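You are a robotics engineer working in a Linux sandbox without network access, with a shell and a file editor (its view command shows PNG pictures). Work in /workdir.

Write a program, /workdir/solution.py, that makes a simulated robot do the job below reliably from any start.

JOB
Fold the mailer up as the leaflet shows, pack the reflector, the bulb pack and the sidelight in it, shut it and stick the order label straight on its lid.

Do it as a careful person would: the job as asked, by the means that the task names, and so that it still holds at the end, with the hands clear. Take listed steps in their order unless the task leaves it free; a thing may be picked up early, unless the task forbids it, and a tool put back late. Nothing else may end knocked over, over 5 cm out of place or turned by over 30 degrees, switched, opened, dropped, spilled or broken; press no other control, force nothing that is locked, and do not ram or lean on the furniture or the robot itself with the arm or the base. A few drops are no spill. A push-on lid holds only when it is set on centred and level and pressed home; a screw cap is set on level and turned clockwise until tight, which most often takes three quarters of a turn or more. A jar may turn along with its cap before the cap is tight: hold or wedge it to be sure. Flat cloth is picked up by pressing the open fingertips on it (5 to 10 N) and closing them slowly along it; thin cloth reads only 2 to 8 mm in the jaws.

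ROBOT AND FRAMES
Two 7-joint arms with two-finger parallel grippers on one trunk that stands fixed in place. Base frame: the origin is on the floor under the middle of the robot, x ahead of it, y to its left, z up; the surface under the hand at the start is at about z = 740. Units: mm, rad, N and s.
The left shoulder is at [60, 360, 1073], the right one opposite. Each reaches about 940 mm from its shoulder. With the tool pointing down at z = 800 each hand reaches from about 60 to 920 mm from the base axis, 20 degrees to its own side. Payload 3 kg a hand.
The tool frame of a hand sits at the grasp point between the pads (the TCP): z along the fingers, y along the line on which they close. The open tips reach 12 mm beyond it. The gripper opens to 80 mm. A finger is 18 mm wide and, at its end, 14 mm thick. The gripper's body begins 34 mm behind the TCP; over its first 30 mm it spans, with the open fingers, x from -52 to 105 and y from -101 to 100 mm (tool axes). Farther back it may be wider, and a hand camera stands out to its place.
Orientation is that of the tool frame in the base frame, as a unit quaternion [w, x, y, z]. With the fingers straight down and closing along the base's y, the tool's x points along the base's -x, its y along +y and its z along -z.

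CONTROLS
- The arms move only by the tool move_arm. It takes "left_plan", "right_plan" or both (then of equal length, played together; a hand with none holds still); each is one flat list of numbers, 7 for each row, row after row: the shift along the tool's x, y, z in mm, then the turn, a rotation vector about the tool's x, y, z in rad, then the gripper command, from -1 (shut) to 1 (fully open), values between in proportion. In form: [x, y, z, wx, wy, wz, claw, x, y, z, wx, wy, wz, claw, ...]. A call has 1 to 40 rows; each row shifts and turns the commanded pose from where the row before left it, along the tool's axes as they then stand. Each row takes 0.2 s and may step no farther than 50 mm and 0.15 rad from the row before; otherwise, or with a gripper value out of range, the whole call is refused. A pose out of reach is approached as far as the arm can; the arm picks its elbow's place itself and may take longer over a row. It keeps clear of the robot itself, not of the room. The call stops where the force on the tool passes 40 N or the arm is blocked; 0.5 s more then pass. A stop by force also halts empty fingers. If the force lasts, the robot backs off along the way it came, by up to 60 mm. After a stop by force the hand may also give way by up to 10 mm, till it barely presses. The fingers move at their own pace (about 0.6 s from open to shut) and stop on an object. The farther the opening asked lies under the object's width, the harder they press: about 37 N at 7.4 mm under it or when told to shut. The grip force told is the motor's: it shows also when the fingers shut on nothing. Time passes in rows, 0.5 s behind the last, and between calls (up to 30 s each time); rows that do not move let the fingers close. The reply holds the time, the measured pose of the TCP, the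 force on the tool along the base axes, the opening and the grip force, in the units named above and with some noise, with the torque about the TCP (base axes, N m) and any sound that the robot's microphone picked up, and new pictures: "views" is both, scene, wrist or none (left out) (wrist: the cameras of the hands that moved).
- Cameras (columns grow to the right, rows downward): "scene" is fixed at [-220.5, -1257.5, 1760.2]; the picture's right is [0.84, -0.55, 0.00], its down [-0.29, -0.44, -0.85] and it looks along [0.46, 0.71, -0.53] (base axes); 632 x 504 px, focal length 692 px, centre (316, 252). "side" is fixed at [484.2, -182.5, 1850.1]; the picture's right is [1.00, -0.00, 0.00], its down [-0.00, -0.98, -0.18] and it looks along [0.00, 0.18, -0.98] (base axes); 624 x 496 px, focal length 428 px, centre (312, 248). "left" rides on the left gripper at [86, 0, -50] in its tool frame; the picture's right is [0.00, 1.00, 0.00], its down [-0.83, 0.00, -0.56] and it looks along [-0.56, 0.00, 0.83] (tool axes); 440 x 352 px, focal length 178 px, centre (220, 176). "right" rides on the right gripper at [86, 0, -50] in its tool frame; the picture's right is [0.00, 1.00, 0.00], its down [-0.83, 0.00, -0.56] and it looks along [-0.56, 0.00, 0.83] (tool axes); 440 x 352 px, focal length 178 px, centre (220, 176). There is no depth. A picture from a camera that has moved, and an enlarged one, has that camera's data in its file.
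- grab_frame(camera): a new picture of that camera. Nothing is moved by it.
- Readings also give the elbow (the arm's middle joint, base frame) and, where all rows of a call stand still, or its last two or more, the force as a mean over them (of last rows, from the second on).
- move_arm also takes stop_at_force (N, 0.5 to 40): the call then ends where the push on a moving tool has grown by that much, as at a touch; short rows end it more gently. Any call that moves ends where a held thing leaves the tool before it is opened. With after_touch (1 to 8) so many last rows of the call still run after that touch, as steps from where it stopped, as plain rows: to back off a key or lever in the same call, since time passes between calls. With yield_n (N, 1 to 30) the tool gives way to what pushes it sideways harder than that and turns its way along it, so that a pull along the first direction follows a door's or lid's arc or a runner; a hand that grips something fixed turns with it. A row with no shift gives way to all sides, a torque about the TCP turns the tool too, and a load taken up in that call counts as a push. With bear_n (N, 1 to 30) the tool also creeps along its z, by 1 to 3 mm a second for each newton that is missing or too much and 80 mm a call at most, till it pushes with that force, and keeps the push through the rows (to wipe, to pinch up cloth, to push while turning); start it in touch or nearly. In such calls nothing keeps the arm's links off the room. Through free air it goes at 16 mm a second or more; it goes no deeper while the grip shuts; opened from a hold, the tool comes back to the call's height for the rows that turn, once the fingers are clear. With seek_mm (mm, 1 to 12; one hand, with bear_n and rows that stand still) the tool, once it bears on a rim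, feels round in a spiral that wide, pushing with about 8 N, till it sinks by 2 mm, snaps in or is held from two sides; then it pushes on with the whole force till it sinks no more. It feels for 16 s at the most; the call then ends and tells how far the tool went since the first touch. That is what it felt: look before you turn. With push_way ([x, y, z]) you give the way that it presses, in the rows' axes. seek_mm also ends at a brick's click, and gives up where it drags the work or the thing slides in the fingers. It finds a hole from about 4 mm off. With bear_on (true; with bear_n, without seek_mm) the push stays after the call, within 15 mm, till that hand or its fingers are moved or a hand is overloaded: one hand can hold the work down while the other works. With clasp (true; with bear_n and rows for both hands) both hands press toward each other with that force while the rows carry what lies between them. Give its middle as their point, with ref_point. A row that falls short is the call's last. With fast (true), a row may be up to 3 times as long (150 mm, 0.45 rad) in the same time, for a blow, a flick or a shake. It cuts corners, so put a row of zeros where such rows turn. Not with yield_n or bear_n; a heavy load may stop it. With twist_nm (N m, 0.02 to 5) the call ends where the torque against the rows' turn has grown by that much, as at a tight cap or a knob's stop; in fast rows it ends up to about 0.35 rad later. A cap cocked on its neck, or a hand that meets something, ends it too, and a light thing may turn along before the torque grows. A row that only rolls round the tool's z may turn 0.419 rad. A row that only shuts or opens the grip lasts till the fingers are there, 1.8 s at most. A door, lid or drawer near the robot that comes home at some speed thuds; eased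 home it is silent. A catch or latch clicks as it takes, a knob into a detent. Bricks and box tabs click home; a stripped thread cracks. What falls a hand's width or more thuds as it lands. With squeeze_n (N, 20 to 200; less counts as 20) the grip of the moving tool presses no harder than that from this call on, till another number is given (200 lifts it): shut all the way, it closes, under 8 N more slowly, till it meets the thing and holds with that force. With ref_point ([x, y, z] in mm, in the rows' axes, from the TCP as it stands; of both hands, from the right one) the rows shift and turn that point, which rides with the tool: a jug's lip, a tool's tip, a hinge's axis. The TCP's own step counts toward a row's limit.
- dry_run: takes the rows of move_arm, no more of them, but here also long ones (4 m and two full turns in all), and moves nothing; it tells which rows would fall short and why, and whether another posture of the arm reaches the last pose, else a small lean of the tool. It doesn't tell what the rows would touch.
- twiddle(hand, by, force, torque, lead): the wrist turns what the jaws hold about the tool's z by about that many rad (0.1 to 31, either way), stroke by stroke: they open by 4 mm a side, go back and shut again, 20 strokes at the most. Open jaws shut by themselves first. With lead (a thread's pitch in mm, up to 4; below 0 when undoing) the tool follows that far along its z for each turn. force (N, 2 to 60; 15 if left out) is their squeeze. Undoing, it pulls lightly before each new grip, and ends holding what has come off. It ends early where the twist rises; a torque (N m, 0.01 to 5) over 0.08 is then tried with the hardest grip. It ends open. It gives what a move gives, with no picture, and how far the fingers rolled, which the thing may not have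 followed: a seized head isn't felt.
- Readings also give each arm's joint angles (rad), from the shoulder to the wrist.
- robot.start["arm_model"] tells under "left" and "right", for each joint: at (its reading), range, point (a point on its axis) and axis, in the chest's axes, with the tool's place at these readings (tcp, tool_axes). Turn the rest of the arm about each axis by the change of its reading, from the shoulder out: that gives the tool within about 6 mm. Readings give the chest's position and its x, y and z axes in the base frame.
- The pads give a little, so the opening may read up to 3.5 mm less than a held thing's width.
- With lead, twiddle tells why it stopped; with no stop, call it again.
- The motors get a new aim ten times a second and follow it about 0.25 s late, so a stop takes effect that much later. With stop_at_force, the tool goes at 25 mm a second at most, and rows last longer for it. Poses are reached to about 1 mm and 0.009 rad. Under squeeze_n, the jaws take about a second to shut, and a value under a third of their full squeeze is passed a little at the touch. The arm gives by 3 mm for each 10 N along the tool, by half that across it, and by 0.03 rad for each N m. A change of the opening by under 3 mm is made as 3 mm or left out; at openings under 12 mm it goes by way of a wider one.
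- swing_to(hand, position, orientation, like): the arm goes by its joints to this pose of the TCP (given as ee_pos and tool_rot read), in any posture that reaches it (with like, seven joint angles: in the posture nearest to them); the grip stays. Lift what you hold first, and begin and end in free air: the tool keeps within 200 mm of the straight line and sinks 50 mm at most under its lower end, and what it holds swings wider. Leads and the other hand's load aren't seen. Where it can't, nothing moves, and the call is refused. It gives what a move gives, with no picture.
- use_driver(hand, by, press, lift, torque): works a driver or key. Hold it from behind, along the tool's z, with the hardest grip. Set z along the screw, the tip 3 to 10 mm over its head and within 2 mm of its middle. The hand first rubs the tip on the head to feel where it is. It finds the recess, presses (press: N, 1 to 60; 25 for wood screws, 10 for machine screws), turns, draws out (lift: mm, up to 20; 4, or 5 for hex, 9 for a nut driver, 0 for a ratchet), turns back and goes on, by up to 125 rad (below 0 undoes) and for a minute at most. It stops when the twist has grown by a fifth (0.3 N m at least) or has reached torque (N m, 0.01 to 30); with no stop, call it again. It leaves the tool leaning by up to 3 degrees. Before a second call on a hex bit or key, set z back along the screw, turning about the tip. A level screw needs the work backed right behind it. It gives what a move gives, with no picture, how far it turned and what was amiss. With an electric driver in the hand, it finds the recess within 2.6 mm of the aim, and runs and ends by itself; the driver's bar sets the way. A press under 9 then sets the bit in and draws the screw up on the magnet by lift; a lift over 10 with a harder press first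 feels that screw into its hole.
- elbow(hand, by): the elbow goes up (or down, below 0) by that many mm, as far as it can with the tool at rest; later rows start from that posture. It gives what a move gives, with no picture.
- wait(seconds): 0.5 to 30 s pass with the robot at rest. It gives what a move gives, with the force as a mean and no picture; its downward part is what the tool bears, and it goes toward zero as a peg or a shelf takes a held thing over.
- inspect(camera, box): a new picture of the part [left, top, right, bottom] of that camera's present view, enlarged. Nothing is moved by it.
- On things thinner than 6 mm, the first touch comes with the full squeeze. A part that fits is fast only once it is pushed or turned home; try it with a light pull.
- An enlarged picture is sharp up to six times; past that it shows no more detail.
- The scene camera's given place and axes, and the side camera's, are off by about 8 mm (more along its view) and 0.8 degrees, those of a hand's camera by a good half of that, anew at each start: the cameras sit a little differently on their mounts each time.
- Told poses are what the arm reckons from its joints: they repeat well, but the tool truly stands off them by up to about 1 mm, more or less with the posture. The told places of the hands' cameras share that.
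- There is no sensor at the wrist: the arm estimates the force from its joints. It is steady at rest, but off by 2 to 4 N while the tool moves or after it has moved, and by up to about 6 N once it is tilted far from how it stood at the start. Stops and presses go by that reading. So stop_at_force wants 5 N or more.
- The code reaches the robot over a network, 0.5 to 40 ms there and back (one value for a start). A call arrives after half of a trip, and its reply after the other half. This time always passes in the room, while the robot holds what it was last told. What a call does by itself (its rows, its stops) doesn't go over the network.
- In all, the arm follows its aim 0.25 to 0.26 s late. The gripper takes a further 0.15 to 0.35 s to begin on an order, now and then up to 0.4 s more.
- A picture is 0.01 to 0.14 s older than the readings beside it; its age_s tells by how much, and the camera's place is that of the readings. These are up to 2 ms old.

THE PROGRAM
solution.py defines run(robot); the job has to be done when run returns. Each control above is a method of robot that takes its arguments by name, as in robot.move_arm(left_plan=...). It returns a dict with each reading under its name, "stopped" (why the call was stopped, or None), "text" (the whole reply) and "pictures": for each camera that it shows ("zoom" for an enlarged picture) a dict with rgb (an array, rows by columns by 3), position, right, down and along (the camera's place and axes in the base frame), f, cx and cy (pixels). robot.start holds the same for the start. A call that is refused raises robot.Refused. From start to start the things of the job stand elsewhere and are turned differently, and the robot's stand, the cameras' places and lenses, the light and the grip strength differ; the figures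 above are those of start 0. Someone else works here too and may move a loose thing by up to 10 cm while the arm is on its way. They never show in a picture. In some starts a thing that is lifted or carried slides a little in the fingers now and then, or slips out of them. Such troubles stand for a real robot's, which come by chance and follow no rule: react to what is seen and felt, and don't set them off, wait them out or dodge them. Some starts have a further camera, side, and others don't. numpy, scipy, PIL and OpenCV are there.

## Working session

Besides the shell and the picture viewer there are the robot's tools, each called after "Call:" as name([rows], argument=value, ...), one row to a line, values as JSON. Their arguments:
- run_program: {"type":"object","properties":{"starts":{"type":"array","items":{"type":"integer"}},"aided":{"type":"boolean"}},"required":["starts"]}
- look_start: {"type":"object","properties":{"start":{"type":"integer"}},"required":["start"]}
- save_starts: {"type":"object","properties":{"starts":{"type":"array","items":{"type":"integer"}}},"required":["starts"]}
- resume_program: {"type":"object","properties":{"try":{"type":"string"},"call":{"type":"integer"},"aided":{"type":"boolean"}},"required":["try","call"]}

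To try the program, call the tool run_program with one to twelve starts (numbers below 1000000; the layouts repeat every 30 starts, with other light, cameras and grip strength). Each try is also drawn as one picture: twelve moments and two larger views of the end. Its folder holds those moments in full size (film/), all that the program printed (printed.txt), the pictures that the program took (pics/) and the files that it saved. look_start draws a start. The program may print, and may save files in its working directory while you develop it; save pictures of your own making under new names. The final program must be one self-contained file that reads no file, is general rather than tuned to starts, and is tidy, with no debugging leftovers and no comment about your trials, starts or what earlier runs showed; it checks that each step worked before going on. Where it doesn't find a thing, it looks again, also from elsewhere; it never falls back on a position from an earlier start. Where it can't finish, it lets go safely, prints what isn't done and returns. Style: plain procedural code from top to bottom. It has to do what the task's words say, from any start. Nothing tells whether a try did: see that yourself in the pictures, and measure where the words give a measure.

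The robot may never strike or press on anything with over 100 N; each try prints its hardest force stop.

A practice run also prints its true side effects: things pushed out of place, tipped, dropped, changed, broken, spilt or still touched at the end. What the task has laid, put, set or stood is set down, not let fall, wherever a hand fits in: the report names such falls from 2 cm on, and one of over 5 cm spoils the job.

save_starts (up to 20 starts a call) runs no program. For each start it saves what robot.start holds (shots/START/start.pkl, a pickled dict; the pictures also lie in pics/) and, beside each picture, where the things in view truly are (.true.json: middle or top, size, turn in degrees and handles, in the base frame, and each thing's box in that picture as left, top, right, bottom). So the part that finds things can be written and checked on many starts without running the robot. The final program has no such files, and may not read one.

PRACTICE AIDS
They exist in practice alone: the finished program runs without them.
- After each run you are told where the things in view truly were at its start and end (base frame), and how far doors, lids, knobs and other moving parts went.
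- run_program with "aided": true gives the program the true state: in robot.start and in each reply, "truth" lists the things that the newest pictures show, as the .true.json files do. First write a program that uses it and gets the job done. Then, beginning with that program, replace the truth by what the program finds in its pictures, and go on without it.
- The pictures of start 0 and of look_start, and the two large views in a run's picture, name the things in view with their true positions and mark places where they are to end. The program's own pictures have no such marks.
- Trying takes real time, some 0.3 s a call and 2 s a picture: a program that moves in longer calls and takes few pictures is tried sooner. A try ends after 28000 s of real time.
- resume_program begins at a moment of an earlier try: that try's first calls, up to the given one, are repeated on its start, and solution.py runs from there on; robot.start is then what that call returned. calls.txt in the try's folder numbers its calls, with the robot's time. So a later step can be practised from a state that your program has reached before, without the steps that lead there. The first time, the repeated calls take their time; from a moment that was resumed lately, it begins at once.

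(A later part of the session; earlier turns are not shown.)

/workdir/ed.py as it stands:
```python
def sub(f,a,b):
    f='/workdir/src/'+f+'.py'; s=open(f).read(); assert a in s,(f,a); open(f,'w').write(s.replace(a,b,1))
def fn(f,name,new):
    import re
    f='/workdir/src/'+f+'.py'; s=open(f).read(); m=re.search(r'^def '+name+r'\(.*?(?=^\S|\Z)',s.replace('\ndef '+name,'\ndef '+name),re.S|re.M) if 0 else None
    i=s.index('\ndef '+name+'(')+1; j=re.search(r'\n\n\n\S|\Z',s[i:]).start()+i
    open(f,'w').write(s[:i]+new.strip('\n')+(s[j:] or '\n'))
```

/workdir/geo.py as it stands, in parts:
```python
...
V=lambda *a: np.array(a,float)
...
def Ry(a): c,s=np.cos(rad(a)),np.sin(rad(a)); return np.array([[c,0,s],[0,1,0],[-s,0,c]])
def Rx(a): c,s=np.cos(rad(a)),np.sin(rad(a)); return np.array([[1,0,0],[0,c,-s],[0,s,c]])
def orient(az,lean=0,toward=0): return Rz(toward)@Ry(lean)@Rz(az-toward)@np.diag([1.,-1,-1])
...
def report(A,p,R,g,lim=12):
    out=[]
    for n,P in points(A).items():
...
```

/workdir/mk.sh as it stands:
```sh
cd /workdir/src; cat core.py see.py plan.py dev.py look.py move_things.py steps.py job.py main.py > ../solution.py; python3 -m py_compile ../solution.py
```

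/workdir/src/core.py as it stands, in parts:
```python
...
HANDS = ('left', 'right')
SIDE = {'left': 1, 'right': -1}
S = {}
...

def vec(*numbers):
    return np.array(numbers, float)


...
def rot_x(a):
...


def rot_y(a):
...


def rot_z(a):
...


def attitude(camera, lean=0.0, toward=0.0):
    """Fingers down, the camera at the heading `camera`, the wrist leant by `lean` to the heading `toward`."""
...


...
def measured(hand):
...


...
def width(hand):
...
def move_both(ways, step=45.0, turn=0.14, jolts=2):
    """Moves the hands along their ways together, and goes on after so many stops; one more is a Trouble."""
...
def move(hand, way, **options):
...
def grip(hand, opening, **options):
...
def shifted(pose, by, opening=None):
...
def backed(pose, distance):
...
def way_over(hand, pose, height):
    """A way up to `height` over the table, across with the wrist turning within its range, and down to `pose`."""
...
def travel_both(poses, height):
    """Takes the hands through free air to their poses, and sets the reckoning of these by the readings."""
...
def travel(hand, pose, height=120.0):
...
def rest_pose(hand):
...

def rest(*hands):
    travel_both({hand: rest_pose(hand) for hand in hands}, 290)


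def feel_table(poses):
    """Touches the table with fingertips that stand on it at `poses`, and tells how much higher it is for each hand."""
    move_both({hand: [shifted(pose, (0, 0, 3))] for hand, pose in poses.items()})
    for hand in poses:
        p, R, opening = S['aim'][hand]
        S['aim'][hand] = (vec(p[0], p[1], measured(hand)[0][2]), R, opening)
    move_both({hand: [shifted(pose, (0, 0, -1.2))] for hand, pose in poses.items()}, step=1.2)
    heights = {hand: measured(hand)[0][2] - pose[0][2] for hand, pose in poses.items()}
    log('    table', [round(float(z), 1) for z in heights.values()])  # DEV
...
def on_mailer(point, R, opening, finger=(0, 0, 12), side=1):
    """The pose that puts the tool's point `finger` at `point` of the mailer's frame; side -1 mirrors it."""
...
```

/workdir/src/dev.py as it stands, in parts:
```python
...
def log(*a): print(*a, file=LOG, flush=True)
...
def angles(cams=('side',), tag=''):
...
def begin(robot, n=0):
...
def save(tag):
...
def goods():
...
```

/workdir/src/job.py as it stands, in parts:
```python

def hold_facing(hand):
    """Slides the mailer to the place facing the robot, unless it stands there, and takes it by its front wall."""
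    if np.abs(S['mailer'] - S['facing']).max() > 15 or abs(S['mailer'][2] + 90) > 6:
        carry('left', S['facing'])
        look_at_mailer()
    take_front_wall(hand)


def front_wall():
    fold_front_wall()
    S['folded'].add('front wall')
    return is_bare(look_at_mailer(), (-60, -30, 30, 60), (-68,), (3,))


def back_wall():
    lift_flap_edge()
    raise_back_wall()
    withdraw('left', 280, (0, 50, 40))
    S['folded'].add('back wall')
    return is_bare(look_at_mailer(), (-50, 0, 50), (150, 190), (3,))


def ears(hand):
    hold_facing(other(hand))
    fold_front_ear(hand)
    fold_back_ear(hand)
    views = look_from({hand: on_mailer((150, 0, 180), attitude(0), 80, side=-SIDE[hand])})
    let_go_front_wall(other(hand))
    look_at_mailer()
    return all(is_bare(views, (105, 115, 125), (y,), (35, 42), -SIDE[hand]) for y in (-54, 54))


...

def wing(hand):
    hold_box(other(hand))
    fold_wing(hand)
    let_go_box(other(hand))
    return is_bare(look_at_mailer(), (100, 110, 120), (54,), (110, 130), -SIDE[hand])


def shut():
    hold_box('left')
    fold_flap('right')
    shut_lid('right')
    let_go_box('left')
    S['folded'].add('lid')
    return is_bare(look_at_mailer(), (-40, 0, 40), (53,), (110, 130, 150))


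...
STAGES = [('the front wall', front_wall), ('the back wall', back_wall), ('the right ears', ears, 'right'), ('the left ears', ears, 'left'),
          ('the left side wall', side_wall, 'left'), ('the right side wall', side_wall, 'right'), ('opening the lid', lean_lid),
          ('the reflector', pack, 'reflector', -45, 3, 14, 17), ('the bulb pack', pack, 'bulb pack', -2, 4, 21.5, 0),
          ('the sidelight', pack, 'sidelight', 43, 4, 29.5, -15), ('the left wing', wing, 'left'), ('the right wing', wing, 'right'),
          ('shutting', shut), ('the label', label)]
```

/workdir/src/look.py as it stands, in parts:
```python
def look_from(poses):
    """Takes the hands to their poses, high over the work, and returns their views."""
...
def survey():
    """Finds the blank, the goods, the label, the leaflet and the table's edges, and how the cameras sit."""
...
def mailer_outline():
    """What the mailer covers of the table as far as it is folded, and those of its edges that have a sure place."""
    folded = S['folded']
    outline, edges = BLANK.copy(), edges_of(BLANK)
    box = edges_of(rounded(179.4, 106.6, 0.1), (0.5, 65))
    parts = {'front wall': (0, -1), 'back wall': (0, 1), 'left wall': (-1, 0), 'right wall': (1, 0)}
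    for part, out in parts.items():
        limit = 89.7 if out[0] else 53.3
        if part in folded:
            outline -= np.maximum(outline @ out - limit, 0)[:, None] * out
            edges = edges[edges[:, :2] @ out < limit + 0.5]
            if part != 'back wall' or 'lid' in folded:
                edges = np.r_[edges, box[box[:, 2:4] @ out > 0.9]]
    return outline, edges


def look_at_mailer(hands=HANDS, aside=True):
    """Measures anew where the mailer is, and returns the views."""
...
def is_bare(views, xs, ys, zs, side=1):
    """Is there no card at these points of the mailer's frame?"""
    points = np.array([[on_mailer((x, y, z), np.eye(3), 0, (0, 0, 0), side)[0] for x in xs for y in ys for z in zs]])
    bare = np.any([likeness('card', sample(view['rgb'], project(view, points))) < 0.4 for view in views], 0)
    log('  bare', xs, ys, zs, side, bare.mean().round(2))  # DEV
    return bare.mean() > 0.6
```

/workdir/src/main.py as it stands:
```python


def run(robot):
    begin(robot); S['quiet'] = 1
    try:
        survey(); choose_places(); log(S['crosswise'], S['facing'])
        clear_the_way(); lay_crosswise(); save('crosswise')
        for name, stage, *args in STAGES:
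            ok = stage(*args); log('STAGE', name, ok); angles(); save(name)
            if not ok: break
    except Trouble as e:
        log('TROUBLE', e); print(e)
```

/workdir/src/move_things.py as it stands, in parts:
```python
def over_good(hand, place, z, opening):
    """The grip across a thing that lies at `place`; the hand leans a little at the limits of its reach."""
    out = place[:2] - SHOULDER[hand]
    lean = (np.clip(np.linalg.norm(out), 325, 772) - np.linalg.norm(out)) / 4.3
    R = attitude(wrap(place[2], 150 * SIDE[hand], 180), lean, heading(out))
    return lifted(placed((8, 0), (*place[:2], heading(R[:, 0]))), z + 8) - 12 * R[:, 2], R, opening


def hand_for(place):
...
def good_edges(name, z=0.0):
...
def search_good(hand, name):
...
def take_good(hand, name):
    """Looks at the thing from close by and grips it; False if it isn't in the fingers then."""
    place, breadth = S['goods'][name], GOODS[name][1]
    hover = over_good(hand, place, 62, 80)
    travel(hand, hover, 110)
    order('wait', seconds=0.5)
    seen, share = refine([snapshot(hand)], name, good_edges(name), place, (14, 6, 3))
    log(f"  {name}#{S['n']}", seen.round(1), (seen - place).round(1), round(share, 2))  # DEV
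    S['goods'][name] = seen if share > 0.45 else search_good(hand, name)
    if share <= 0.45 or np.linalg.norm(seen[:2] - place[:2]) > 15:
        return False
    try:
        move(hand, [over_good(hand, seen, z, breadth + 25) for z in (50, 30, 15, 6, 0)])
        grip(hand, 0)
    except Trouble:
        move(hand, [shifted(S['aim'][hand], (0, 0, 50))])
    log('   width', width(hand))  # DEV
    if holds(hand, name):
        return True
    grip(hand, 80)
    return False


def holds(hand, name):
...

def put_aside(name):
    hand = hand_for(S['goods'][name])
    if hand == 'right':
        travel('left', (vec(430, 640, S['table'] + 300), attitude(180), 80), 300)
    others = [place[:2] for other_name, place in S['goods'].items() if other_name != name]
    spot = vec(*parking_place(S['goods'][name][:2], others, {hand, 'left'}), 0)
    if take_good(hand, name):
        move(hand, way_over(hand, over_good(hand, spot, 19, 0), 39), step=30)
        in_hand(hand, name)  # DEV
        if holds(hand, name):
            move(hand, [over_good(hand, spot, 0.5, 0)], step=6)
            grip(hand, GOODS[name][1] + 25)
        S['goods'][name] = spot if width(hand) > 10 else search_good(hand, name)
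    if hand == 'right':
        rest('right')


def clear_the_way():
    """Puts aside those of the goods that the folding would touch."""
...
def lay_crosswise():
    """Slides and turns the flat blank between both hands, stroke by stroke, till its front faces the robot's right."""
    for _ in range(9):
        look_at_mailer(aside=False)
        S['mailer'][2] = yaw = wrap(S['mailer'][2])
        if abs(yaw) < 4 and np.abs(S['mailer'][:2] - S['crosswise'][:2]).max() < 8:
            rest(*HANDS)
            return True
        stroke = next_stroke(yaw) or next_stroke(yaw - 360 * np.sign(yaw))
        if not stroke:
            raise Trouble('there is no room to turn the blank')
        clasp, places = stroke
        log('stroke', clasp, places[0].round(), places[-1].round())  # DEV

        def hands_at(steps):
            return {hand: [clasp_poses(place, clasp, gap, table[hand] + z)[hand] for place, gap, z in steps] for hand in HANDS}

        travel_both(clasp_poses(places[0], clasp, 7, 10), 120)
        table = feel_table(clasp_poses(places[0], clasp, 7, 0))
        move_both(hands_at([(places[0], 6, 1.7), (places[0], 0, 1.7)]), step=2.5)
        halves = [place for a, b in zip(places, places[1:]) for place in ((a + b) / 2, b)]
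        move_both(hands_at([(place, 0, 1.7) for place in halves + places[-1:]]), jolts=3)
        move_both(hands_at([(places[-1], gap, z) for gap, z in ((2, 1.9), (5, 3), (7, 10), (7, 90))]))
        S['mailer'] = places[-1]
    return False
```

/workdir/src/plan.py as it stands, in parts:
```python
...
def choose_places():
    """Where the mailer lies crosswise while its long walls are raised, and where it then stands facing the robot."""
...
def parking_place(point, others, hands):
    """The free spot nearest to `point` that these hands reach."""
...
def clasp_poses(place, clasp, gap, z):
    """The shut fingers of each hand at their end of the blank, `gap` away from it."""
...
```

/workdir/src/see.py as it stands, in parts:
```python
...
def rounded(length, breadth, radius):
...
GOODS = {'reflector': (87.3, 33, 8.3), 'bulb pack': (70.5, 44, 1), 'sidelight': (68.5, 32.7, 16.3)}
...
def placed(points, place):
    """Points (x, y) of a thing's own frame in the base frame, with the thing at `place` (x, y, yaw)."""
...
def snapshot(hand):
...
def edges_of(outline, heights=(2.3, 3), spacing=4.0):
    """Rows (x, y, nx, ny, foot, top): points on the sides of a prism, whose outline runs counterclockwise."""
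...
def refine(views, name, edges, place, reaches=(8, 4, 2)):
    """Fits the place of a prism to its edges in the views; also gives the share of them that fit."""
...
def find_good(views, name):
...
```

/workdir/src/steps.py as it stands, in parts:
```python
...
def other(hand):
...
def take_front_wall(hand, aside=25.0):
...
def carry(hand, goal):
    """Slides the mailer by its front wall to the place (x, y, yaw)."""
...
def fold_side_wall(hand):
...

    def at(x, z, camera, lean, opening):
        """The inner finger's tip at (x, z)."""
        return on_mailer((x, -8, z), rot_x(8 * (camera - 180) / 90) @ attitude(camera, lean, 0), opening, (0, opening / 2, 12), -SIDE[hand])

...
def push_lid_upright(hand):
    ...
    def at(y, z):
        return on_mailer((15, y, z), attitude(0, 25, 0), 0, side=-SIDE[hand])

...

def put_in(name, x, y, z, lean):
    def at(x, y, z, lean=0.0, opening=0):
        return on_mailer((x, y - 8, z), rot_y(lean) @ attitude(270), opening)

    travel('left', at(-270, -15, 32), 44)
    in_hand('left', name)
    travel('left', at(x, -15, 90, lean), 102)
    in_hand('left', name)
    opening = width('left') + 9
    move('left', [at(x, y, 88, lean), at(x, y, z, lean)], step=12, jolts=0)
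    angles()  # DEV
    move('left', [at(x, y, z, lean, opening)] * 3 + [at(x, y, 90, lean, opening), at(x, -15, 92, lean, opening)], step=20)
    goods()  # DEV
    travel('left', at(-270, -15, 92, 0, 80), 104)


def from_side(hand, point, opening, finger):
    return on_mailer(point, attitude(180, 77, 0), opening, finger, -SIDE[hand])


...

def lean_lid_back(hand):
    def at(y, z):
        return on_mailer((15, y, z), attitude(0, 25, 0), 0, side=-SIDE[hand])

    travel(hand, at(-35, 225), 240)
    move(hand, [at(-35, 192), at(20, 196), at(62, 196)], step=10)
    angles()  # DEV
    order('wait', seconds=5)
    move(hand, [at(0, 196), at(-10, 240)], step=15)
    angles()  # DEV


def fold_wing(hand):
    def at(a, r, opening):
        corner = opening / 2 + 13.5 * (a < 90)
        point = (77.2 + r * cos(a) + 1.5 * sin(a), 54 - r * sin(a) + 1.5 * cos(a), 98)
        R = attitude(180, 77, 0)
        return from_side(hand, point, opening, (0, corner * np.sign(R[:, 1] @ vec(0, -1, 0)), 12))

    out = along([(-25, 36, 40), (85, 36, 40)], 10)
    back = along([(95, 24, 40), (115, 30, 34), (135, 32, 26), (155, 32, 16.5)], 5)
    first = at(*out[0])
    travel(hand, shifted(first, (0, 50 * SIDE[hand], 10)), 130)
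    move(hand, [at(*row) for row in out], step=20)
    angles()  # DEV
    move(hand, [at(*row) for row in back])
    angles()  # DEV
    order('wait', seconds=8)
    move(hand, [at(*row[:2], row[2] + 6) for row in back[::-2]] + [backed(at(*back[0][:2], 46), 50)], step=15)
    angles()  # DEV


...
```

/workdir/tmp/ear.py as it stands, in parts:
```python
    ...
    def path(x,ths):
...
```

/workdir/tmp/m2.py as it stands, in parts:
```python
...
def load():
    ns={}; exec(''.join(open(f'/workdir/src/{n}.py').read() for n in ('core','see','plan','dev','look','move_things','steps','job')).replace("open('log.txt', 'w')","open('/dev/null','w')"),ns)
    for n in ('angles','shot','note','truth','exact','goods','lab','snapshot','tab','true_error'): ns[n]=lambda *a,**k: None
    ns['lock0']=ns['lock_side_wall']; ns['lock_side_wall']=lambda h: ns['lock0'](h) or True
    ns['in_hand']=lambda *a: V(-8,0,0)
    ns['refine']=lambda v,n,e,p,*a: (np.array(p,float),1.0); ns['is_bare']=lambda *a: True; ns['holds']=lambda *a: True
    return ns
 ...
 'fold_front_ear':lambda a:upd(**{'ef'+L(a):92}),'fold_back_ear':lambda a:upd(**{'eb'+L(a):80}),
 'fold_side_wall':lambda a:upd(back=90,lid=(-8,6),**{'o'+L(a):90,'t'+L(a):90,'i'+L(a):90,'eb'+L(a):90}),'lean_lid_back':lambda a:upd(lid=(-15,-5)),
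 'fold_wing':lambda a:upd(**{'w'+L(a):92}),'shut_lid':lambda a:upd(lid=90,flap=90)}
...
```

```bash
cd /workdir; for d in runs/0*; do [ -f $d/log.txt ] && awk -v d=$d '/^stroke/{if(s)print d, c, s; s=$0; c=0} /SAVE crosswise/{exit} /passed its limit/ && / r p /{c++} END{if(s)print d, c, s}' $d/log.txt; done | cut -c6-140; ls tmp | head -80 | tr '\n' ' '; sed -n 14,25p geo.py; sed -n 61,79p geo.py
```

```text
051_start5 0 stroke (((130.8, 78), (-130.8, 78)), ((90, 0), (0, 22))) [736. -31.  77.] [713. -13.  43.]
051_start5 0 stroke (((130.8, 78), (-130.8, 78)), ((90, 0), (90, 0))) [726. -16.  48.] [722. -20.  39.]
051_start5 1 stroke (((26, 269.2), (26, -113.3)), ((90, 0), (0, 22))) [722. -19.  39.] [662.  56.   0.]
051_start9 1 stroke (((-130.8, 78), (130.8, 78)), ((90, 0), (90, 0))) [ 402.  -63. -112.] [424. -82. -45.]
053_start5 0 stroke (((131.5, 78), (-131.5, 78)), ((90, 0), (0, 22))) [736. -32.  77.] [713. -13.  43.]
053_start5 0 stroke (((131.5, 78), (-131.5, 78)), ((90, 0), (90, 0))) [726. -16.  47.] [724. -18.  43.]
053_start5 0 stroke (((131.5, 78), (-131.5, 78)), ((90, 0), (90, 0))) [725. -19.  43.] [722. -21.  39.]
053_start5 0 stroke (((26, 269.2), (26, -113.3)), ((90, 0), (0, 22))) [723. -20.  39.] [662.  56.   0.]
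053_start5 0 stroke (((26, 269.2), (26, -113.3)), ((90, 0), (90, 0))) [675.  54.   4.] [662.  56.   0.]
053_start9 0 stroke (((-131.5, 78), (131.5, 78)), ((90, 0), (90, 0))) [ 402.  -63. -112.] [430. -69. -45.]
053_start9 0 stroke (((26, 269.2), (26, -113.3)), ((0, 22), (0, 22))) [428. -67. -47.] [466. -68.  -0.]
053_start9 0 stroke (((26, 269.2), (26, -113.3)), ((90, 0), (90, 0))) [456. -68.  -7.] [466. -68.  -0.]
054_start14 0 stroke (((26, 269.2), (26, -113.3)), ((90, 0), (90, 0))) [ 421. -136.   14.] [446. -57.   0.]
054_start5 0 stroke (((131.5, 78), (-131.5, 78)), ((90, 0), (0, 22))) [736. -32.  77.] [713. -13.  43.]
054_start5 0 stroke (((131.5, 78), (-131.5, 78)), ((90, 0), (90, 0))) [726. -33.  57.] [714. -29.  40.]
054_start5 0 stroke (((26, 269.2), (26, -113.3)), ((90, 0), (0, 22))) [716. -29.  40.] [662.  56.   0.]
054_start5 0 stroke (((26, 269.2), (26, -113.3)), ((90, 0), (90, 0))) [675.  54.   4.] [662.  56.   0.]
054_start9 1 stroke (((-131.5, 78), (131.5, 78)), ((90, 0), (90, 0))) [ 402.  -64. -112.] [430. -69. -45.]
059_start14 0 stroke (((26, 269.2), (26, -113.3)), ((90, 0), (90, 0))) [ 421. -136.   14.] [446. -57.   0.]
059_start5 0 stroke (((131.5, 78), (-131.5, 78)), ((90, 0), (0, 22))) [736. -32.  77.] [713. -13.  43.]
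059_start5 0 stroke (((131.5, 78), (-131.5, 78)), ((90, 0), (90, 0))) [726. -17.  48.] [724. -19.  43.]
059_start5 0 stroke (((26, 269.2), (26, -113.3)), ((90, 0), (0, 22))) [724. -19.  43.] [662.  56.   0.]
059_start5 0 stroke (((26, 269.2), (26, -113.3)), ((90, 0), (90, 0))) [677.  55.   3.] [662.  56.   0.]
059_start9 0 stroke (((-131.5, 78), (131.5, 78)), ((90, 0), (90, 0))) [ 402.  -64. -112.] [424. -82. -45.]
059_start9 0 stroke (((26, 269.2), (26, -113.3)), ((0, 22), (0, 22))) [423. -81. -47.] [466. -68.  -0.]
059_start9 0 stroke (((26, 269.2), (26, -113.3)), ((90, 0), (90, 0))) [455. -56. -17.] [466. -68.  -0.]
062_start14 0 stroke (((26, 269.2), (26, -113.3)), ((90, 0), (90, 0))) [ 421. -136.   14.] [446. -57.   0.]
062_start5 0 stroke (((131.5, 78), (-131.5, 78)), ((90, 0), (0, 22))) [736. -32.  77.] [713. -13.  43.]
062_start5 0 stroke (((131.5, 78), (-131.5, 78)), ((90, 0), (90, 0))) [726. -16.  48.] [723. -18.  43.]
062_start5 0 stroke (((26, 269.2), (26, -113.3)), ((90, 0), (0, 22))) [724. -18.  43.] [662.  56.   0.]
062_start5 0 stroke (((26, 269.2), (26, -113.3)), ((90, 0), (90, 0))) [676.  55.   3.] [662.  56.   0.]
062_start9 0 stroke (((-131.5, 78), (131.5, 78)), ((90, 0), (90, 0))) [ 402.  -63. -112.] [430. -69. -45.]
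062_start9 0 stroke (((26, 269.2), (26, -113.3)), ((90, 0), (90, 0))) [429. -70. -46.] [466. -68.  -0.]
073_start14 0 stroke (((26, 269.2), (26, -113.3)), ((90, 0), (90, 0))) [ 421. -136.   14.] [446. -57.   0.]
073_start5 0 stroke (((131.5, 78), (-131.5, 78)), ((90, 0), (0, 22))) [736. -32.  77.] [713. -13.  43.]
073_start5 0 stroke (((131.5, 78), (-131.5, 78)), ((90, 0), (90, 0))) [726. -17.  47.] [724. -19.  43.]
073_start5 0 stroke (((26, 269.2), (26, -113.3)), ((90, 0), (0, 22))) [724. -19.  43.] [662.  56.   0.]
073_start5 0 stroke (((26, 269.2), (26, -113.3)), ((90, 0), (90, 0))) [676.  55.   3.] [662.  56.   0.]
073_start9 0 stroke (((-131.5, 78), (131.5, 78)), ((90, 0), (90, 0))) [ 402.  -63. -112.] [424. -82. -45.]
073_start9 4 stroke (((26, 269.2), (26, -113.3)), ((0, 22), (0, 22))) [422. -82. -47.] [466. -68.  -0.]
a.png col.py ear.py g0.png g1.png g2.png g3.png g4.png lay.pkl lay.py leaf.png m.png m1.py m2.py main_stage.py o1 o2 off.py show.sh sides.png t1.py t10.py t11.py t12.py t13.py t14.py t2.py t3.py t4.py t5.py t6.py t7.py t8.py t9.py def hand_boxes(g):
    B={}
    for s,n in((1,'p'),(-1,'m')):
        B['tip'+n]=bx((-9,9),(s*g/2,s*(g/2+13.5)),(-5.5,12))
        B['mid'+n]=bx((-9,9),(s*g/2,s*(g/2+17)),(-12,-5.5))
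        B['mid2'+n]=bx((-9.5,9.5),(s*g/2,s*(g/2+21)),(-19,-12))
        B['up'+n]=bx((-10,10),(s*g/2,s*(g/2+24)),(-34,-19))
    B['b1']=bx((-19,19),(-100,100),(-48,-34)); B['b2']=bx((-23,23),(-100,100),(-70,-48)); B['b3']=bx((-27,27),(-100,100),(-108,-70))
    B['black']=bx((-52,-30),(-22,22),(-82,-45))
    B['cam']=(V(90,0,-64),V(13,13,13),Ry(-34)); B['brk']=(V(52,0,-80),V(28,8,5),Ry(-22))
    B['l7a']=bx((-44,44),(-25,25),(-215,-108)); B['l7b']=bx((-25,25),(-44,44),(-215,-108)); B['l7c']=(V(0,0,-161),V(36,36,53),I3)
    return B
def frames(A):
    F={}
    for n,(par,_,pt,ax) in PAN.items():
        if par is None: F[n]=(I3,np.zeros(3)); continue
        R=Rv(V(*ax,0)*rad(A.get(n,0))); h=V(*pt,1.5); Rp,tp=F[par]
        F[n]=(Rp@R,Rp@(h-R@h)+tp)
    return F
def points(A,names=None):
    F=frames(A); return {n:FILL[n]@F[n][0].T+F[n][1] for n in (names or PAN)}
def outlines(A):
    F=frames(A); return {n:np.c_[np.array(v[1],float),np.full(len(v[1]),1.5)]@F[n][0].T+F[n][1] for n,v in PAN.items()}
def report(A,p,R,g,lim=12):
    out=[]
    for n,P in points(A).items():
        d=hand_dist(P,p,R,g); k=min(d,key=d.get)
        if d[k]-1.5<lim: out.append((round(d[k]-1.5,1),n,k))
    z={n:c[:,2].min() for n,c in hand_corners(p,R,g).items()}; k=min(z,key=z.get)
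    if z[k]<lim: out.append((round(z[k],1),'table',k))
    return sorted(out)
```

View /workdir/runs/073_start9/film/11_121s.png

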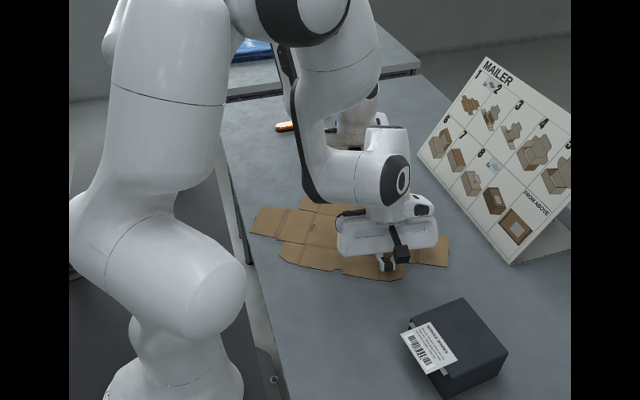

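```bash
cd /workdir; cat > tmp/p1.py <<'E'
import sys; sys.path.insert(0,'/workdir')
import geo, numpy as np
from geo import V
A=dict(front=89,back=89,lid=-3,flap=22,efL=90,efR=90,ebL=90,ebR=90,oL=90,oR=90,tL=90,tR=90,iL=90,iR=90)
def pose(x,y,z,lean,pitch=0):
    R=geo.Rx(pitch)@geo.Ry(lean)@geo.orient(270); return V(x,y-8,z)-12*R[:,2],R
for name,x,y,g,leans in (('refl',-45,3,42,(8,12,17,22)),('refl',-43,3,42,(12,17)),('bulb',37,4,51,(-8,-12,-17,-22)),('bulb',35,4,51,(-12,-17)),('side',-7,4,41,(0,))):
    for lean in leans:
        print(name,x,lean,[(z,geo.report(A,*pose(x,y,z,lean),g,30)[0]) for z in (14,17,20,23,26,60)])
E
python3 tmp/p1.py | sed "s/np.float64//g; s/[()']//g" | cut -c1-200
```

```text
refl -45 8 [14, -4.3, iL, upp, 17, -4.7, iL, upp, 20, -4.3, iL, upp, 23, -4.7, iL, upp, 26, -3.6, iL, upp, 60, 0.8, iL, tipp]
refl -45 12 [14, -1.6, iL, upp, 17, -2.3, iL, upp, 20, -1.6, iL, upp, 23, -2.3, iL, upp, 26, -1.1, iL, mid2p, 60, 1.8, flap, l7a]
refl -45 17 [14, 1.3, iL, upp, 17, 1.3, iL, upp, 20, 1.3, iL, upp, 23, 1.3, iL, upp, 26, 1.8, flap, l7a, 60, 1.8, flap, l7a]
refl -45 22 [14, -3.2, iR, b3, 17, -2.1, iR, b3, 20, -1.0, iR, b3, 23, 0.1, iR, b3, 26, 1.3, iR, b3, 60, 1.8, flap, l7a]
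refl -43 12 [14, 0.3, iL, upp, 17, -0.3, iL, upp, 20, -0.1, iL, upp, 23, -0.3, iL, upp, 26, -0.1, iL, upp, 60, 1.8, flap, l7a]
refl -43 17 [14, 1.8, flap, l7a, 17, 1.8, flap, l7a, 20, 1.8, flap, l7a, 23, 1.8, flap, l7a, 26, 1.8, flap, l7a, 60, 1.8, flap, l7a]
bulb 37 -8 [14, -1.3, iR, upm, 17, -1.7, iR, upm, 20, -0.8, iR, upm, 23, -1.3, iR, upm, 26, -1.7, iR, upm, 60, 0.8, flap, l7a]
bulb 37 -12 [14, 0.8, flap, l7a, 17, 0.8, flap, l7a, 20, 0.8, flap, l7a, 23, 0.8, flap, l7a, 26, 0.8, flap, l7a, 60, 0.8, flap, l7a]
bulb 37 -17 [14, -2.4, iL, b3, 17, -2.2, iL, b2, 20, -1.3, iL, b2, 23, -0.4, iL, b2, 26, 0.5, iL, b2, 60, 0.8, flap, l7a]
bulb 37 -22 [14, -10.6, iL, b3, 17, -7.9, iL, b3, 20, -5.1, iL, b3, 23, -5.0, iL, b2, 26, -3.9, iL, b2, 60, 0.8, flap, l7a]
bulb 35 -12 [14, 0.8, flap, l7a, 17, 0.8, flap, l7a, 20, 0.8, flap, l7a, 23, 0.8, flap, l7a, 26, 0.8, flap, l7a, 60, 0.8, flap, l7a]
bulb 35 -17 [14, -3.2, iL, b2, 17, -4.0, iL, b2, 20, -3.2, iL, b2, 23, -2.3, iL, b2, 26, -1.4, iL, b2, 60, 0.8, flap, l7a]
side -7 0 [14, -6.0, iL, b1, 17, -3.0, iL, b1, 20, 0.0, iL, b1, 23, 0.8, flap, l7a, 26, 0.8, flap, l7a, 60, 0.8, flap, l7a]
```

```bash
cd /workdir; cat > tmp/p1.py <<'E'
import sys; sys.path.insert(0,'/workdir')
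import geo, numpy as np
from geo import V
A=dict(front=89,back=90,lid=1,flap=25,efL=90,efR=90,ebL=90,ebR=90,oL=90,oR=90,tL=90,tR=90,iL=90,iR=90)
def pose(x,y,z,lean,pitch=0):
    R=geo.Rx(pitch)@geo.Ry(lean)@geo.orient(270); return V(x,y-8,z)-12*R[:,2],R
for name,x,y,g,lean,z in (('refl',-43,3,42,17,14),('refl',-43,3,42,18,15),('bulb',36,4,51,-13,16),('bulb',35,4,51,-12,16),('side',-7,4,41,0,22.5)):
    for pitch in (0,5,7):
        print(name,x,lean,pitch,[(zz,geo.report(A,*pose(x,y,zz,lean,pitch),g,30)[:2]) for zz in (z,55)], geo.report(A,*pose(x,-15,92,lean,pitch),g,30)[:1])
E
python3 tmp/p1.py | sed "s/np.float64//g; s/[()']//g" | cut -c1-200
```

```text
refl -43 17 0 [14, [-15.2, flap, l7a, 2.2, base, tipm], 55, [-15.2, flap, l7a, 1.6, lid, black]] [2.8, flap, l7a]
refl -43 17 5 [14, [2.0, iR, b3, 2.0, tR, b3], 55, [-1.4, flap, l7a, 3.9, iL, tipp]] [12.7, flap, black]
refl -43 17 7 [14, [1.6, tR, b3, 1.7, iR, b3], 55, [3.9, iL, tipp, 3.9, tL, tipp]] [15.5, flap, black]
refl -43 18 0 [15, [-15.2, flap, l7a, 1.5, iR, b3], 55, [-15.2, flap, l7a, 1.6, lid, black]] [2.8, flap, l7a]
refl -43 18 5 [15, [0.7, iR, b3, 0.8, tR, b3], 55, [-1.4, flap, l7a, 4.1, iL, tipp]] [12.7, flap, black]
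refl -43 18 7 [15, [0.4, iR, b3, 0.4, tR, b3], 55, [4.0, flap, l7a, 4.1, iL, tipp]] [15.6, flap, black]
bulb 36 -13 0 [16, [-16.2, flap, l7a, 1.2, lid, black], 55, [-16.2, flap, l7a, 0.6, lid, black]] [2.8, flap, l7a]
bulb 36 -13 5 [16, [1.0, flap, l7a, 1.5, iL, b2], 55, [-2.4, flap, l7a, 5.9, iR, tipm]] [12.6, flap, black]
bulb 36 -13 7 [16, [1.3, iL, b2, 1.3, tL, b2], 55, [3.0, flap, l7a, 5.9, iR, tipm]] [15.3, flap, black]
bulb 35 -12 0 [16, [-16.2, flap, l7a, 1.2, lid, black], 55, [-16.2, flap, l7a, 0.6, lid, black]] [2.8, flap, l7a]
bulb 35 -12 5 [16, [1.0, flap, l7a, 1.8, iL, b2], 55, [-2.4, flap, l7a, 6.0, lid, black]] [12.7, flap, black]
bulb 35 -12 7 [16, [1.6, tL, b2, 1.7, iL, b2], 55, [3.0, flap, l7a, 6.8, iR, tipm]] [15.4, flap, black]
side -7 0 0 [22.5, [-16.2, flap, l7a, 1.2, lid, black], 55, [-16.2, flap, l7a, 0.6, lid, black]] [2.8, flap, l7a]
side -7 0 5 [22.5, [0.4, flap, l7a, 0.7, oL, b1], 55, [-2.4, flap, l7a, 6.4, lid, black]] [13.3, flap, black]
side -7 0 7 [22.5, [-0.1, iL, b1, -0.1, iR, b1], 55, [3.0, flap, l7a, 8.4, lid, black]] [16.0, flap, black]
```

```bash
cd /workdir; python3 - <<'E'
from ed import *
import re
# strokes
sub('move_things','''        move_both(hands_at([(place, 0, 1.7) for place in halves + places[-1:]]), jolts=3)
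        move_both(hands_at([(places[-1], gap, z) for gap, z in ((2, 1.9), (5, 3), (7, 10), (7, 90))]))
        S['mailer'] = places[-1]
''','''        worked(move_both, hands_at([(place, 0, 1.7) for place in halves + places[-1:]]), jolts=0)
        S['mailer'] = min(halves + places, key=lambda place: np.linalg.norm(clasp_poses(place, clasp, 0, 0)['left'][0] - S['aim']['left'][0]))
        apart = S['aim']['left'][0] - S['aim']['right'][0]
        out = vec(*apart[:2], 0) / np.linalg.norm(apart)
        move_both({hand: [shifted(S['aim'][hand], out * gap * SIDE[hand] + (0, 0, z)) for gap, z in ((2, 0.3), (5, 1.5), (7, 8), (7, 90))]
                   for hand in HANDS})
''')
sub('move_things',"for _ in range(9):\n        look_at","for _ in range(14):\n        look_at")
sub('core','''def vec(*numbers):''','''def worked(step, *arguments, **options):
    """Does the step; False if it met trouble or tells so itself."""
    try:
        return step(*arguments, **options) is not False
    except (Trouble, S['robot'].Refused) as trouble:
        print(f'{step.__name__}: {trouble}')
        log('TROUBLE', step.__name__, trouble)  # DEV
        return False


def vec(*numbers):''')
fn('core','rest','''
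def rest(*hands):
    """Takes the hands out to their sides, and unwinds an arm that has twisted itself."""
    travel_both({hand: rest_pose(hand) for hand in hands}, 290)
    for hand in hands:
        joints = vec(*S['reading'][hand + '_joint angles'])
        if np.abs(joints[[0, 2, 4]]).max() > 1.2 or joints[5] < 0:
            log('  unwind', hand, joints)  # DEV
            worked(order, 'swing_to', hand=hand, position=S['reading'][hand + '_ee_pos'], orientation=S['reading'][hand + '_tool_rot'],
                   like=[0, -0.25, 0, 2.45, 0, 0.95, 0])
            S['aim'] = {hand: (*measured(hand), S['aim'][hand][2]) for hand in HANDS}
''')
# goods
sub('move_things',"z + 8) - 12","z + 5) - 12")
sub('move_things',"hover = over_good(hand, place, 62, 80)","hover = over_good(hand, place, 65, 80)")
fn('move_things','in_hand','''
def sits_well(hand, name):
    """Is the thing still in the fingers as it was taken?"""
    view, (p, R) = snapshot(hand), measured(hand)
    upright = attitude(0) @ R.T
    view.update(position=upright @ (view['position'] - p) + vec(0, 0, S['table'] + 17), axes=upright @ view['axes'])
    place, share = refine([view], name, good_edges(name), (-8, 0, 0), (24, 10, 4))
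    log(f"   in hand#{S['n']}", name, place.round(1), round(share, 2), width(hand))  # DEV
    return bool(holds(hand, name) and share > 0.3 and abs(place[0] + 7) < 4.5 and abs(place[2]) < 5)


def set_down(hand, name, spot):
    """Carries the thing low over the table to `spot` and lets go of it there; searches for it if it has slipped out."""
    move(hand, way_over(hand, over_good(hand, spot, 19, 0), 36), step=30)
    S['goods'][name] = spot
    if holds(hand, name):
        worked(move, hand, [over_good(hand, spot, 0.5, 0)], step=6, jolts=0)
        grip(hand, GOODS[name][1] + 25)
    else:
        S['goods'][name] = search_good(hand, name)
''')
fn('move_things','put_aside','''
def put_aside(name):
    hand = hand_for(S['goods'][name])
    if hand == 'right':
        travel('left', (vec(430, 640, S['table'] + 300), attitude(180), 80), 300)
    others = [place[:2] for other_name, place in S['goods'].items() if other_name != name]
    spot = vec(*parking_place(S['goods'][name][:2], others, {hand, 'left'}), 0)
    if take_good(hand, name):
        set_down(hand, name, spot)
    if hand == 'right':
        rest('right')
''')
fn('steps','put_in','''
def put_in(name, x, y, z, lean):
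    """Carries the held thing low to the side of the mailer, over its wall, and down into it; False if it slides in the fingers."""
    def at(x, y, z, lean=0.0, pitch=7.0, opening=0):
        return on_mailer((x, y - 8, z), rot_x(pitch) @ rot_y(lean) @ attitude(270), opening)

    travel('left', at(-270, -15, 26, pitch=0), 38)
    if sits_well('left', name):
        travel('left', at(x, -15, 90, lean), 102)
        opening = width('left') + 8
        if sits_well('left', name) and worked(move, 'left', [at(x, y, 86, lean), at(x, y, z, lean)], step=12, jolts=0):
            angles()  # DEV
            move('left', [at(x, y, z, lean, 7, opening)] * 3 + [at(x, y, 90, lean, 7, opening), at(x, -15, 92, lean, 7, opening)], step=20)
            goods()  # DEV
            return True
        travel('left', at(-270, -15, 26, pitch=0), 115)
    set_down('left', name, vec(*placed((-270, -15), S['mailer']), 0))
    return False
''')
s=open('src/steps.py').read()
i=s.index("def lean_lid_back"); j=s.index("def fold_wing"); s=s[:i]+s[j:]
s=s.replace("return on_mailer((15, y, z), attitude(0, 25, 0), 0, side=-SIDE[hand])","return on_mailer((22, y, z), attitude(0, 40, 0), 0, side=-SIDE[hand])")
open('src/steps.py','w').write(s)
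s=open('src/job.py').read()
i=s.index("def lean_lid"); j=s.index("def wing"); s=s[:i]+'''def is_packed(name):
    """Looks into the mailer from above."""
    views = look_from({'left': on_mailer((-86, -20, 235), attitude(0), 80)})
    place, quality = find_good(views, name)
    inside = placed(place[:2] - S['mailer'][:2], (0, 0, -S['mailer'][2]))
    log(f"  packed#{S['n']}", name, inside.round(), round(quality, 2))  # DEV
    return quality > 0.2 and bool(np.all(np.abs(inside) < (80, 50)))


def pack(name, *spot):
    bring_to(S['facing'])
    for _ in range(8):
        if take_good('left', name):
            look_at_mailer(['right'])
            if put_in(name, *spot) and is_packed(name):
                rest('left')
                return True
    return False


'''+s[j:]
s=s.replace("""('opening the lid', lean_lid),
          ('the reflector', pack, 'reflector', -45, 3, 14, 17), ('the bulb pack', pack, 'bulb pack', -2, 4, 21.5, 0),
          ('the sidelight', pack, 'sidelight', 43, 4, 29.5, -15),""","""
          ('the reflector', pack, 'reflector', -44.5, 2.5, 18.5, 17), ('the bulb pack', pack, 'bulb pack', 38, 4, 18, -12),
          ('the sidelight', pack, 'sidelight', -6, 4, 24, 0),""")
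s=s.replace("is_bare(look_at_mailer(), (-40, 0, 40), (53,), (110, 130, 150))","is_bare(look_at_mailer(), (-76, 76), (-30, -10, 10), (85, 91))")
s=s.replace("hold_facing(other(hand))","bring_to(S['facing'])\n    take_front_wall(other(hand))")
s=s.replace("def front_wall():\n","def front_wall():\n    if not lay_crosswise():\n        return False\n")
s=s.replace("def back_wall():\n","def back_wall():\n    bring_to(S['crosswise'])\n")
open('src/job.py','w').write(s)
fn('job','hold_facing','''
def bring_to(place):
    """Slides the mailer to `place`, unless it stands there."""
    if np.abs(S['mailer'][:2] - place[:2]).max() > 20 or abs(S['mailer'][2] - place[2]) > 8:
        carry('left', place)
        look_at_mailer()


def get_clear():
    """Lets go, draws the hands out of the work and takes them aside."""
    for hand in sorted(HANDS, key=lambda hand: -S['aim'][hand][0][2]):
        worked(grip, hand, max(S['aim'][hand][2], width(hand) + 15))
        if S['aim'][hand][0][2] < S['table'] + 240:
            worked(move, hand, [backed(S['aim'][hand], 60)], step=15)
            worked(withdraw, hand, 280)
    rest(*HANDS)
''')
sub('look',"limit = 89.7 if out[0] else 53.3","limit = 89.7 if out[0] else 53.3")
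sub('look',"box = edges_of(rounded(179.4, 106.6, 0.1), (0.5, 65))","box = edges_of(rounded(179.4, 105, 0.1), (0.5, 65))")
open('tmp/main_stage.py','w').write('''

def run(robot):
    begin(robot); S['quiet'] = 1
    if not worked(lambda: (survey(), choose_places(), log(S['crosswise'], S['facing']), clear_the_way(), save('cleared'))):
        return
    for name, stage, *args in STAGES:
        for attempt in range(2):
            ok = worked(stage, *args); log('STAGE', name, ok); angles()
            if ok or not (worked(get_clear) and worked(look_at_mailer)): break
        save(name)
        if not ok: break
''')
E
grep -n "return is_bare\|return all\|return bare" src/job.py src/look.py; sed -i 's/    return bare.mean() > 0.6/    return bool(bare.mean() > 0.6)/' src/look.py
cp tmp/main_stage.py src/main.py; sh mk.sh
sed -i "s/ns\['in_hand'\]=lambda \*a: V(-8,0,0)/ns['sits_well']=lambda *a: True; ns['find_good']=lambda *a: (ns['S']['mailer'],1); ns['lay_crosswise']=lambda: True/; s/,'lean_lid_back':lambda a:upd(lid=(-15,-5))//" tmp/m2.py; timeout 500 python3 tmp/m2.py 446 -57 490 30 354 -568 -75 2>&1 | cut -c1-170 | awk '/the right ears/{p=1} p'
```

```text
src/job.py:25:    return is_bare(look_at_mailer(), (-60, -30, 30, 60), (-68,), (3,))
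src/job.py:34:    return is_bare(look_at_mailer(), (-50, 0, 50), (150, 190), (3,))
src/job.py:45:    return all(is_bare(views, (105, 115, 125), (y,), (35, 42), -SIDE[hand]) for y in (-54, 54))
src/job.py:53:    return is_bare(look_at_mailer(), (115, 150), (-30, 0, 30), (3,), -SIDE[hand]) and clicked
src/job.py:80:    return is_bare(look_at_mailer(), (100, 110, 120), (54,), (110, 130), -SIDE[hand])
src/job.py:89:    return is_bare(look_at_mailer(), (-76, 76), (-30, -10, 10), (85, 91))
src/look.py:81:    return bare.mean() > 0.6
```

```bash
cd /workdir; python3 - <<'E'
from ed import *
fn('steps','let_go_front_wall','''
def let_go_front_wall(hand):
    pose = shifted(S['aim'][hand], (0, 0, 0), 30)
    clear = backed(pose, 32)
    move(hand, [pose] * 4 + [clear, shifted(clear, rot_z(S['mailer'][2]) @ (0, -30, 15))], step=15)
''')
E
sh mk.sh; timeout 500 python3 tmp/m2.py 446 -57 490 30 354 -568 -75 2>&1 | cut -c1-170 | tail -42
```

```text
-- the front wall
   near ['travel', 'press_down', 'fold_front_wall'] (7.4, 'base', 'tipp', 'l', 'row 18/18')
!!press            l n1 t8 table(4, 'black') hands 999 arms 375 wrist 20 joint(53, 4) err 0
!!press            l n1 t9 table(1, 'black') hands 999 arms 375 wrist 17 joint(53, 4) err 0
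   near ['travel', 'fold_front_wall', 'front_wall'] (7.0, 'front', 'tipp', 'r', 'row 10/10')
   near ['withdraw', 'fold_front_wall', 'front_wall'] (-1.6, 'base', 'tipp', 'l', 'row 1/11')
Traceback (most recent call last):
  File "/workdir/tmp/m2.py", line 47, in <module>
    print('--',name); stage(*args)
                      ~~~~~^^^^^^^
  File "<string>", line 1246, in front_wall
  File "<string>", line 701, in look_at_mailer
  File "<string>", line 188, in rest
KeyError: 'left_joint angles'
```

```bash
cd /workdir; grep -n "ee_pos" mock.py | cut -c1-260
```

```text
17:            q=Rot.from_matrix(R).as_quat(); r[h+'_ee_pos']=list(p); r[h+'_tool_rot']=[q[3],*q[:3]]; r[h+'_width']=g; r[h+'_contact_force']=[0,0,0]
```

```bash
cd /workdir; sed -i "17s/\$/; r[h+'_joint angles']=[0]*7/" mock.py; timeout 500 python3 tmp/m2.py 446 -57 490 30 354 -568 -75 2>&1 | cut -c1-170 | awk '/the right ears/{p=1} p'
```

```text
-- the right ears
   near ['let_go_front_wall', 'carry', 'bring_to'] (2.0, 'flap', 'b3', 'l', 'row 7/10')
   near ['withdraw', 'fold_back_ear', 'ears'] (-5.3, 'ebR', 'tipm', 'r', 'row 1/10')
-- the left ears
   near ['withdraw', 'fold_back_ear', 'ears'] (-5.3, 'ebL', 'tipp', 'l', 'row 1/10')
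-- the left side wall
   near ['let_go_front_wall', 'fold_side_wall', 'side_wall'] (7.7, 'efR', 'upm', 'r', 'row 1/10')
!!lock_side_wall   l n10 t325 table(39, 'b1') hands 17 arms 93 wrist 73 joint(32, 4) err 0
!!lock_side_wall   l n1 t326 table(39, 'b1') hands 17 arms 93 wrist 73 joint(38, 4) err 0
-- the right side wall
   near ['let_go_front_wall', 'fold_side_wall', 'side_wall'] (-1.2, 'lid', 'b3', 'l', 'row 1/10')
!!lock_side_wall   r n10 t389 table(39, 'b1') hands 17 arms 93 wrist 73 joint(38, 4) err 0
!!lock_side_wall   r n1 t389 table(39, 'b1') hands 17 arms 93 wrist 73 joint(46, 4) err 0
-- the reflector
   near ['travel', 'put_in', 'pack'] (1.8, 'flap', 'l7a', 'l', 'row 7/9')
Traceback (most recent call last):
  File "/workdir/tmp/m2.py", line 47, in <module>
    print('--',name); stage(*args)
                      ~~~~~^^^^^^^
  File "<string>", line 1291, in pack
  File "<string>", line 1079, in put_in
TypeError: worked() got multiple values for argument 'step'
```

```bash
cd /workdir; python3 - <<'E'
from ed import *
s=open('src/core.py').read()
s=s.replace("def worked(step,","def worked(action,").replace("return step(*arguments","return action(*arguments").replace("step.__name__","action.__name__").replace('"""Does the step; False','"""Does the action; False')
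open('src/core.py','w').write(s)
s=open('src/steps.py').read()
s=s.replace("lean=0.0, pitch=7.0, opening=0","lean=0.0, opening=0").replace("rot_x(pitch) @ rot_y(lean)","rot_x(7) @ rot_y(lean)").replace("at(-270, -15, 26, pitch=0)","at(-270, -15, 26)").replace("lean, 7, opening","lean, opening").replace("on_mailer((22, y, z), attitude(0, 40, 0)","on_mailer((28, y, z), attitude(0, 40, 0)")
open('src/steps.py','w').write(s)
E
sh mk.sh; timeout 500 python3 tmp/m2.py 446 -57 490 30 354 -568 -75 2>&1 | cut -c1-170 | awk '/the right side/{p=1} p'
```

```text
-- the right side wall
   near ['let_go_front_wall', 'fold_side_wall', 'side_wall'] (-1.2, 'lid', 'b3', 'l', 'row 1/10')
-- the reflector
   near ['travel', 'put_in', 'pack'] (4.3, 'flap', 'l7a', 'l', 'row 7/9')
!!look_from        l n19 t426 table(99, '') hands 154 arms 238 wrist 174 joint(1, 7) err 0
   near ['look_from', 'is_packed', 'pack'] (-8.2, 'flap', 'black', 'l', 'row 1/19')
-- the bulb pack
   near ['travel', 'put_in', 'pack'] (4.3, 'flap', 'l7a', 'l', 'row 10/11')
!!look_from        l n19 t451 table(99, '') hands 116 arms 216 wrist 177 joint(1, 7) err 0
   near ['look_from', 'is_packed', 'pack'] (-8.2, 'flap', 'black', 'l', 'row 1/19')
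-- the sidelight
   near ['travel', 'put_in', 'pack'] (5.5, 'flap', 'l7a', 'l', 'row 10/10')
!!look_from        l n19 t477 table(99, '') hands 146 arms 235 wrist 179 joint(1, 7) err 0
   near ['look_from', 'is_packed', 'pack'] (-8.2, 'flap', 'black', 'l', 'row 1/19')
-- the left wing
   near ['let_go_box', 'wing', '<module>'] (-5.0, 'oR', 'tipp', 'r', 'row 1/6')
-- the right wing
   near ['let_go_box', 'wing', '<module>'] (-5.0, 'oL', 'tipp', 'l', 'row 1/6')
-- shutting
   near ['let_go_box', 'shut', '<module>'] (-5.0, 'oL', 'tipp', 'l', 'row 1/6')
-- the label
!!travel_both      l n7 t643 table(99, '') hands 19 arms 75 wrist 131 joint(28, 4) err 0
!!stick_label      l n6 t645 table(81, 'cam') hands 19 arms 70 wrist 109 joint(40, 4) err 0
667.6000000000005
```

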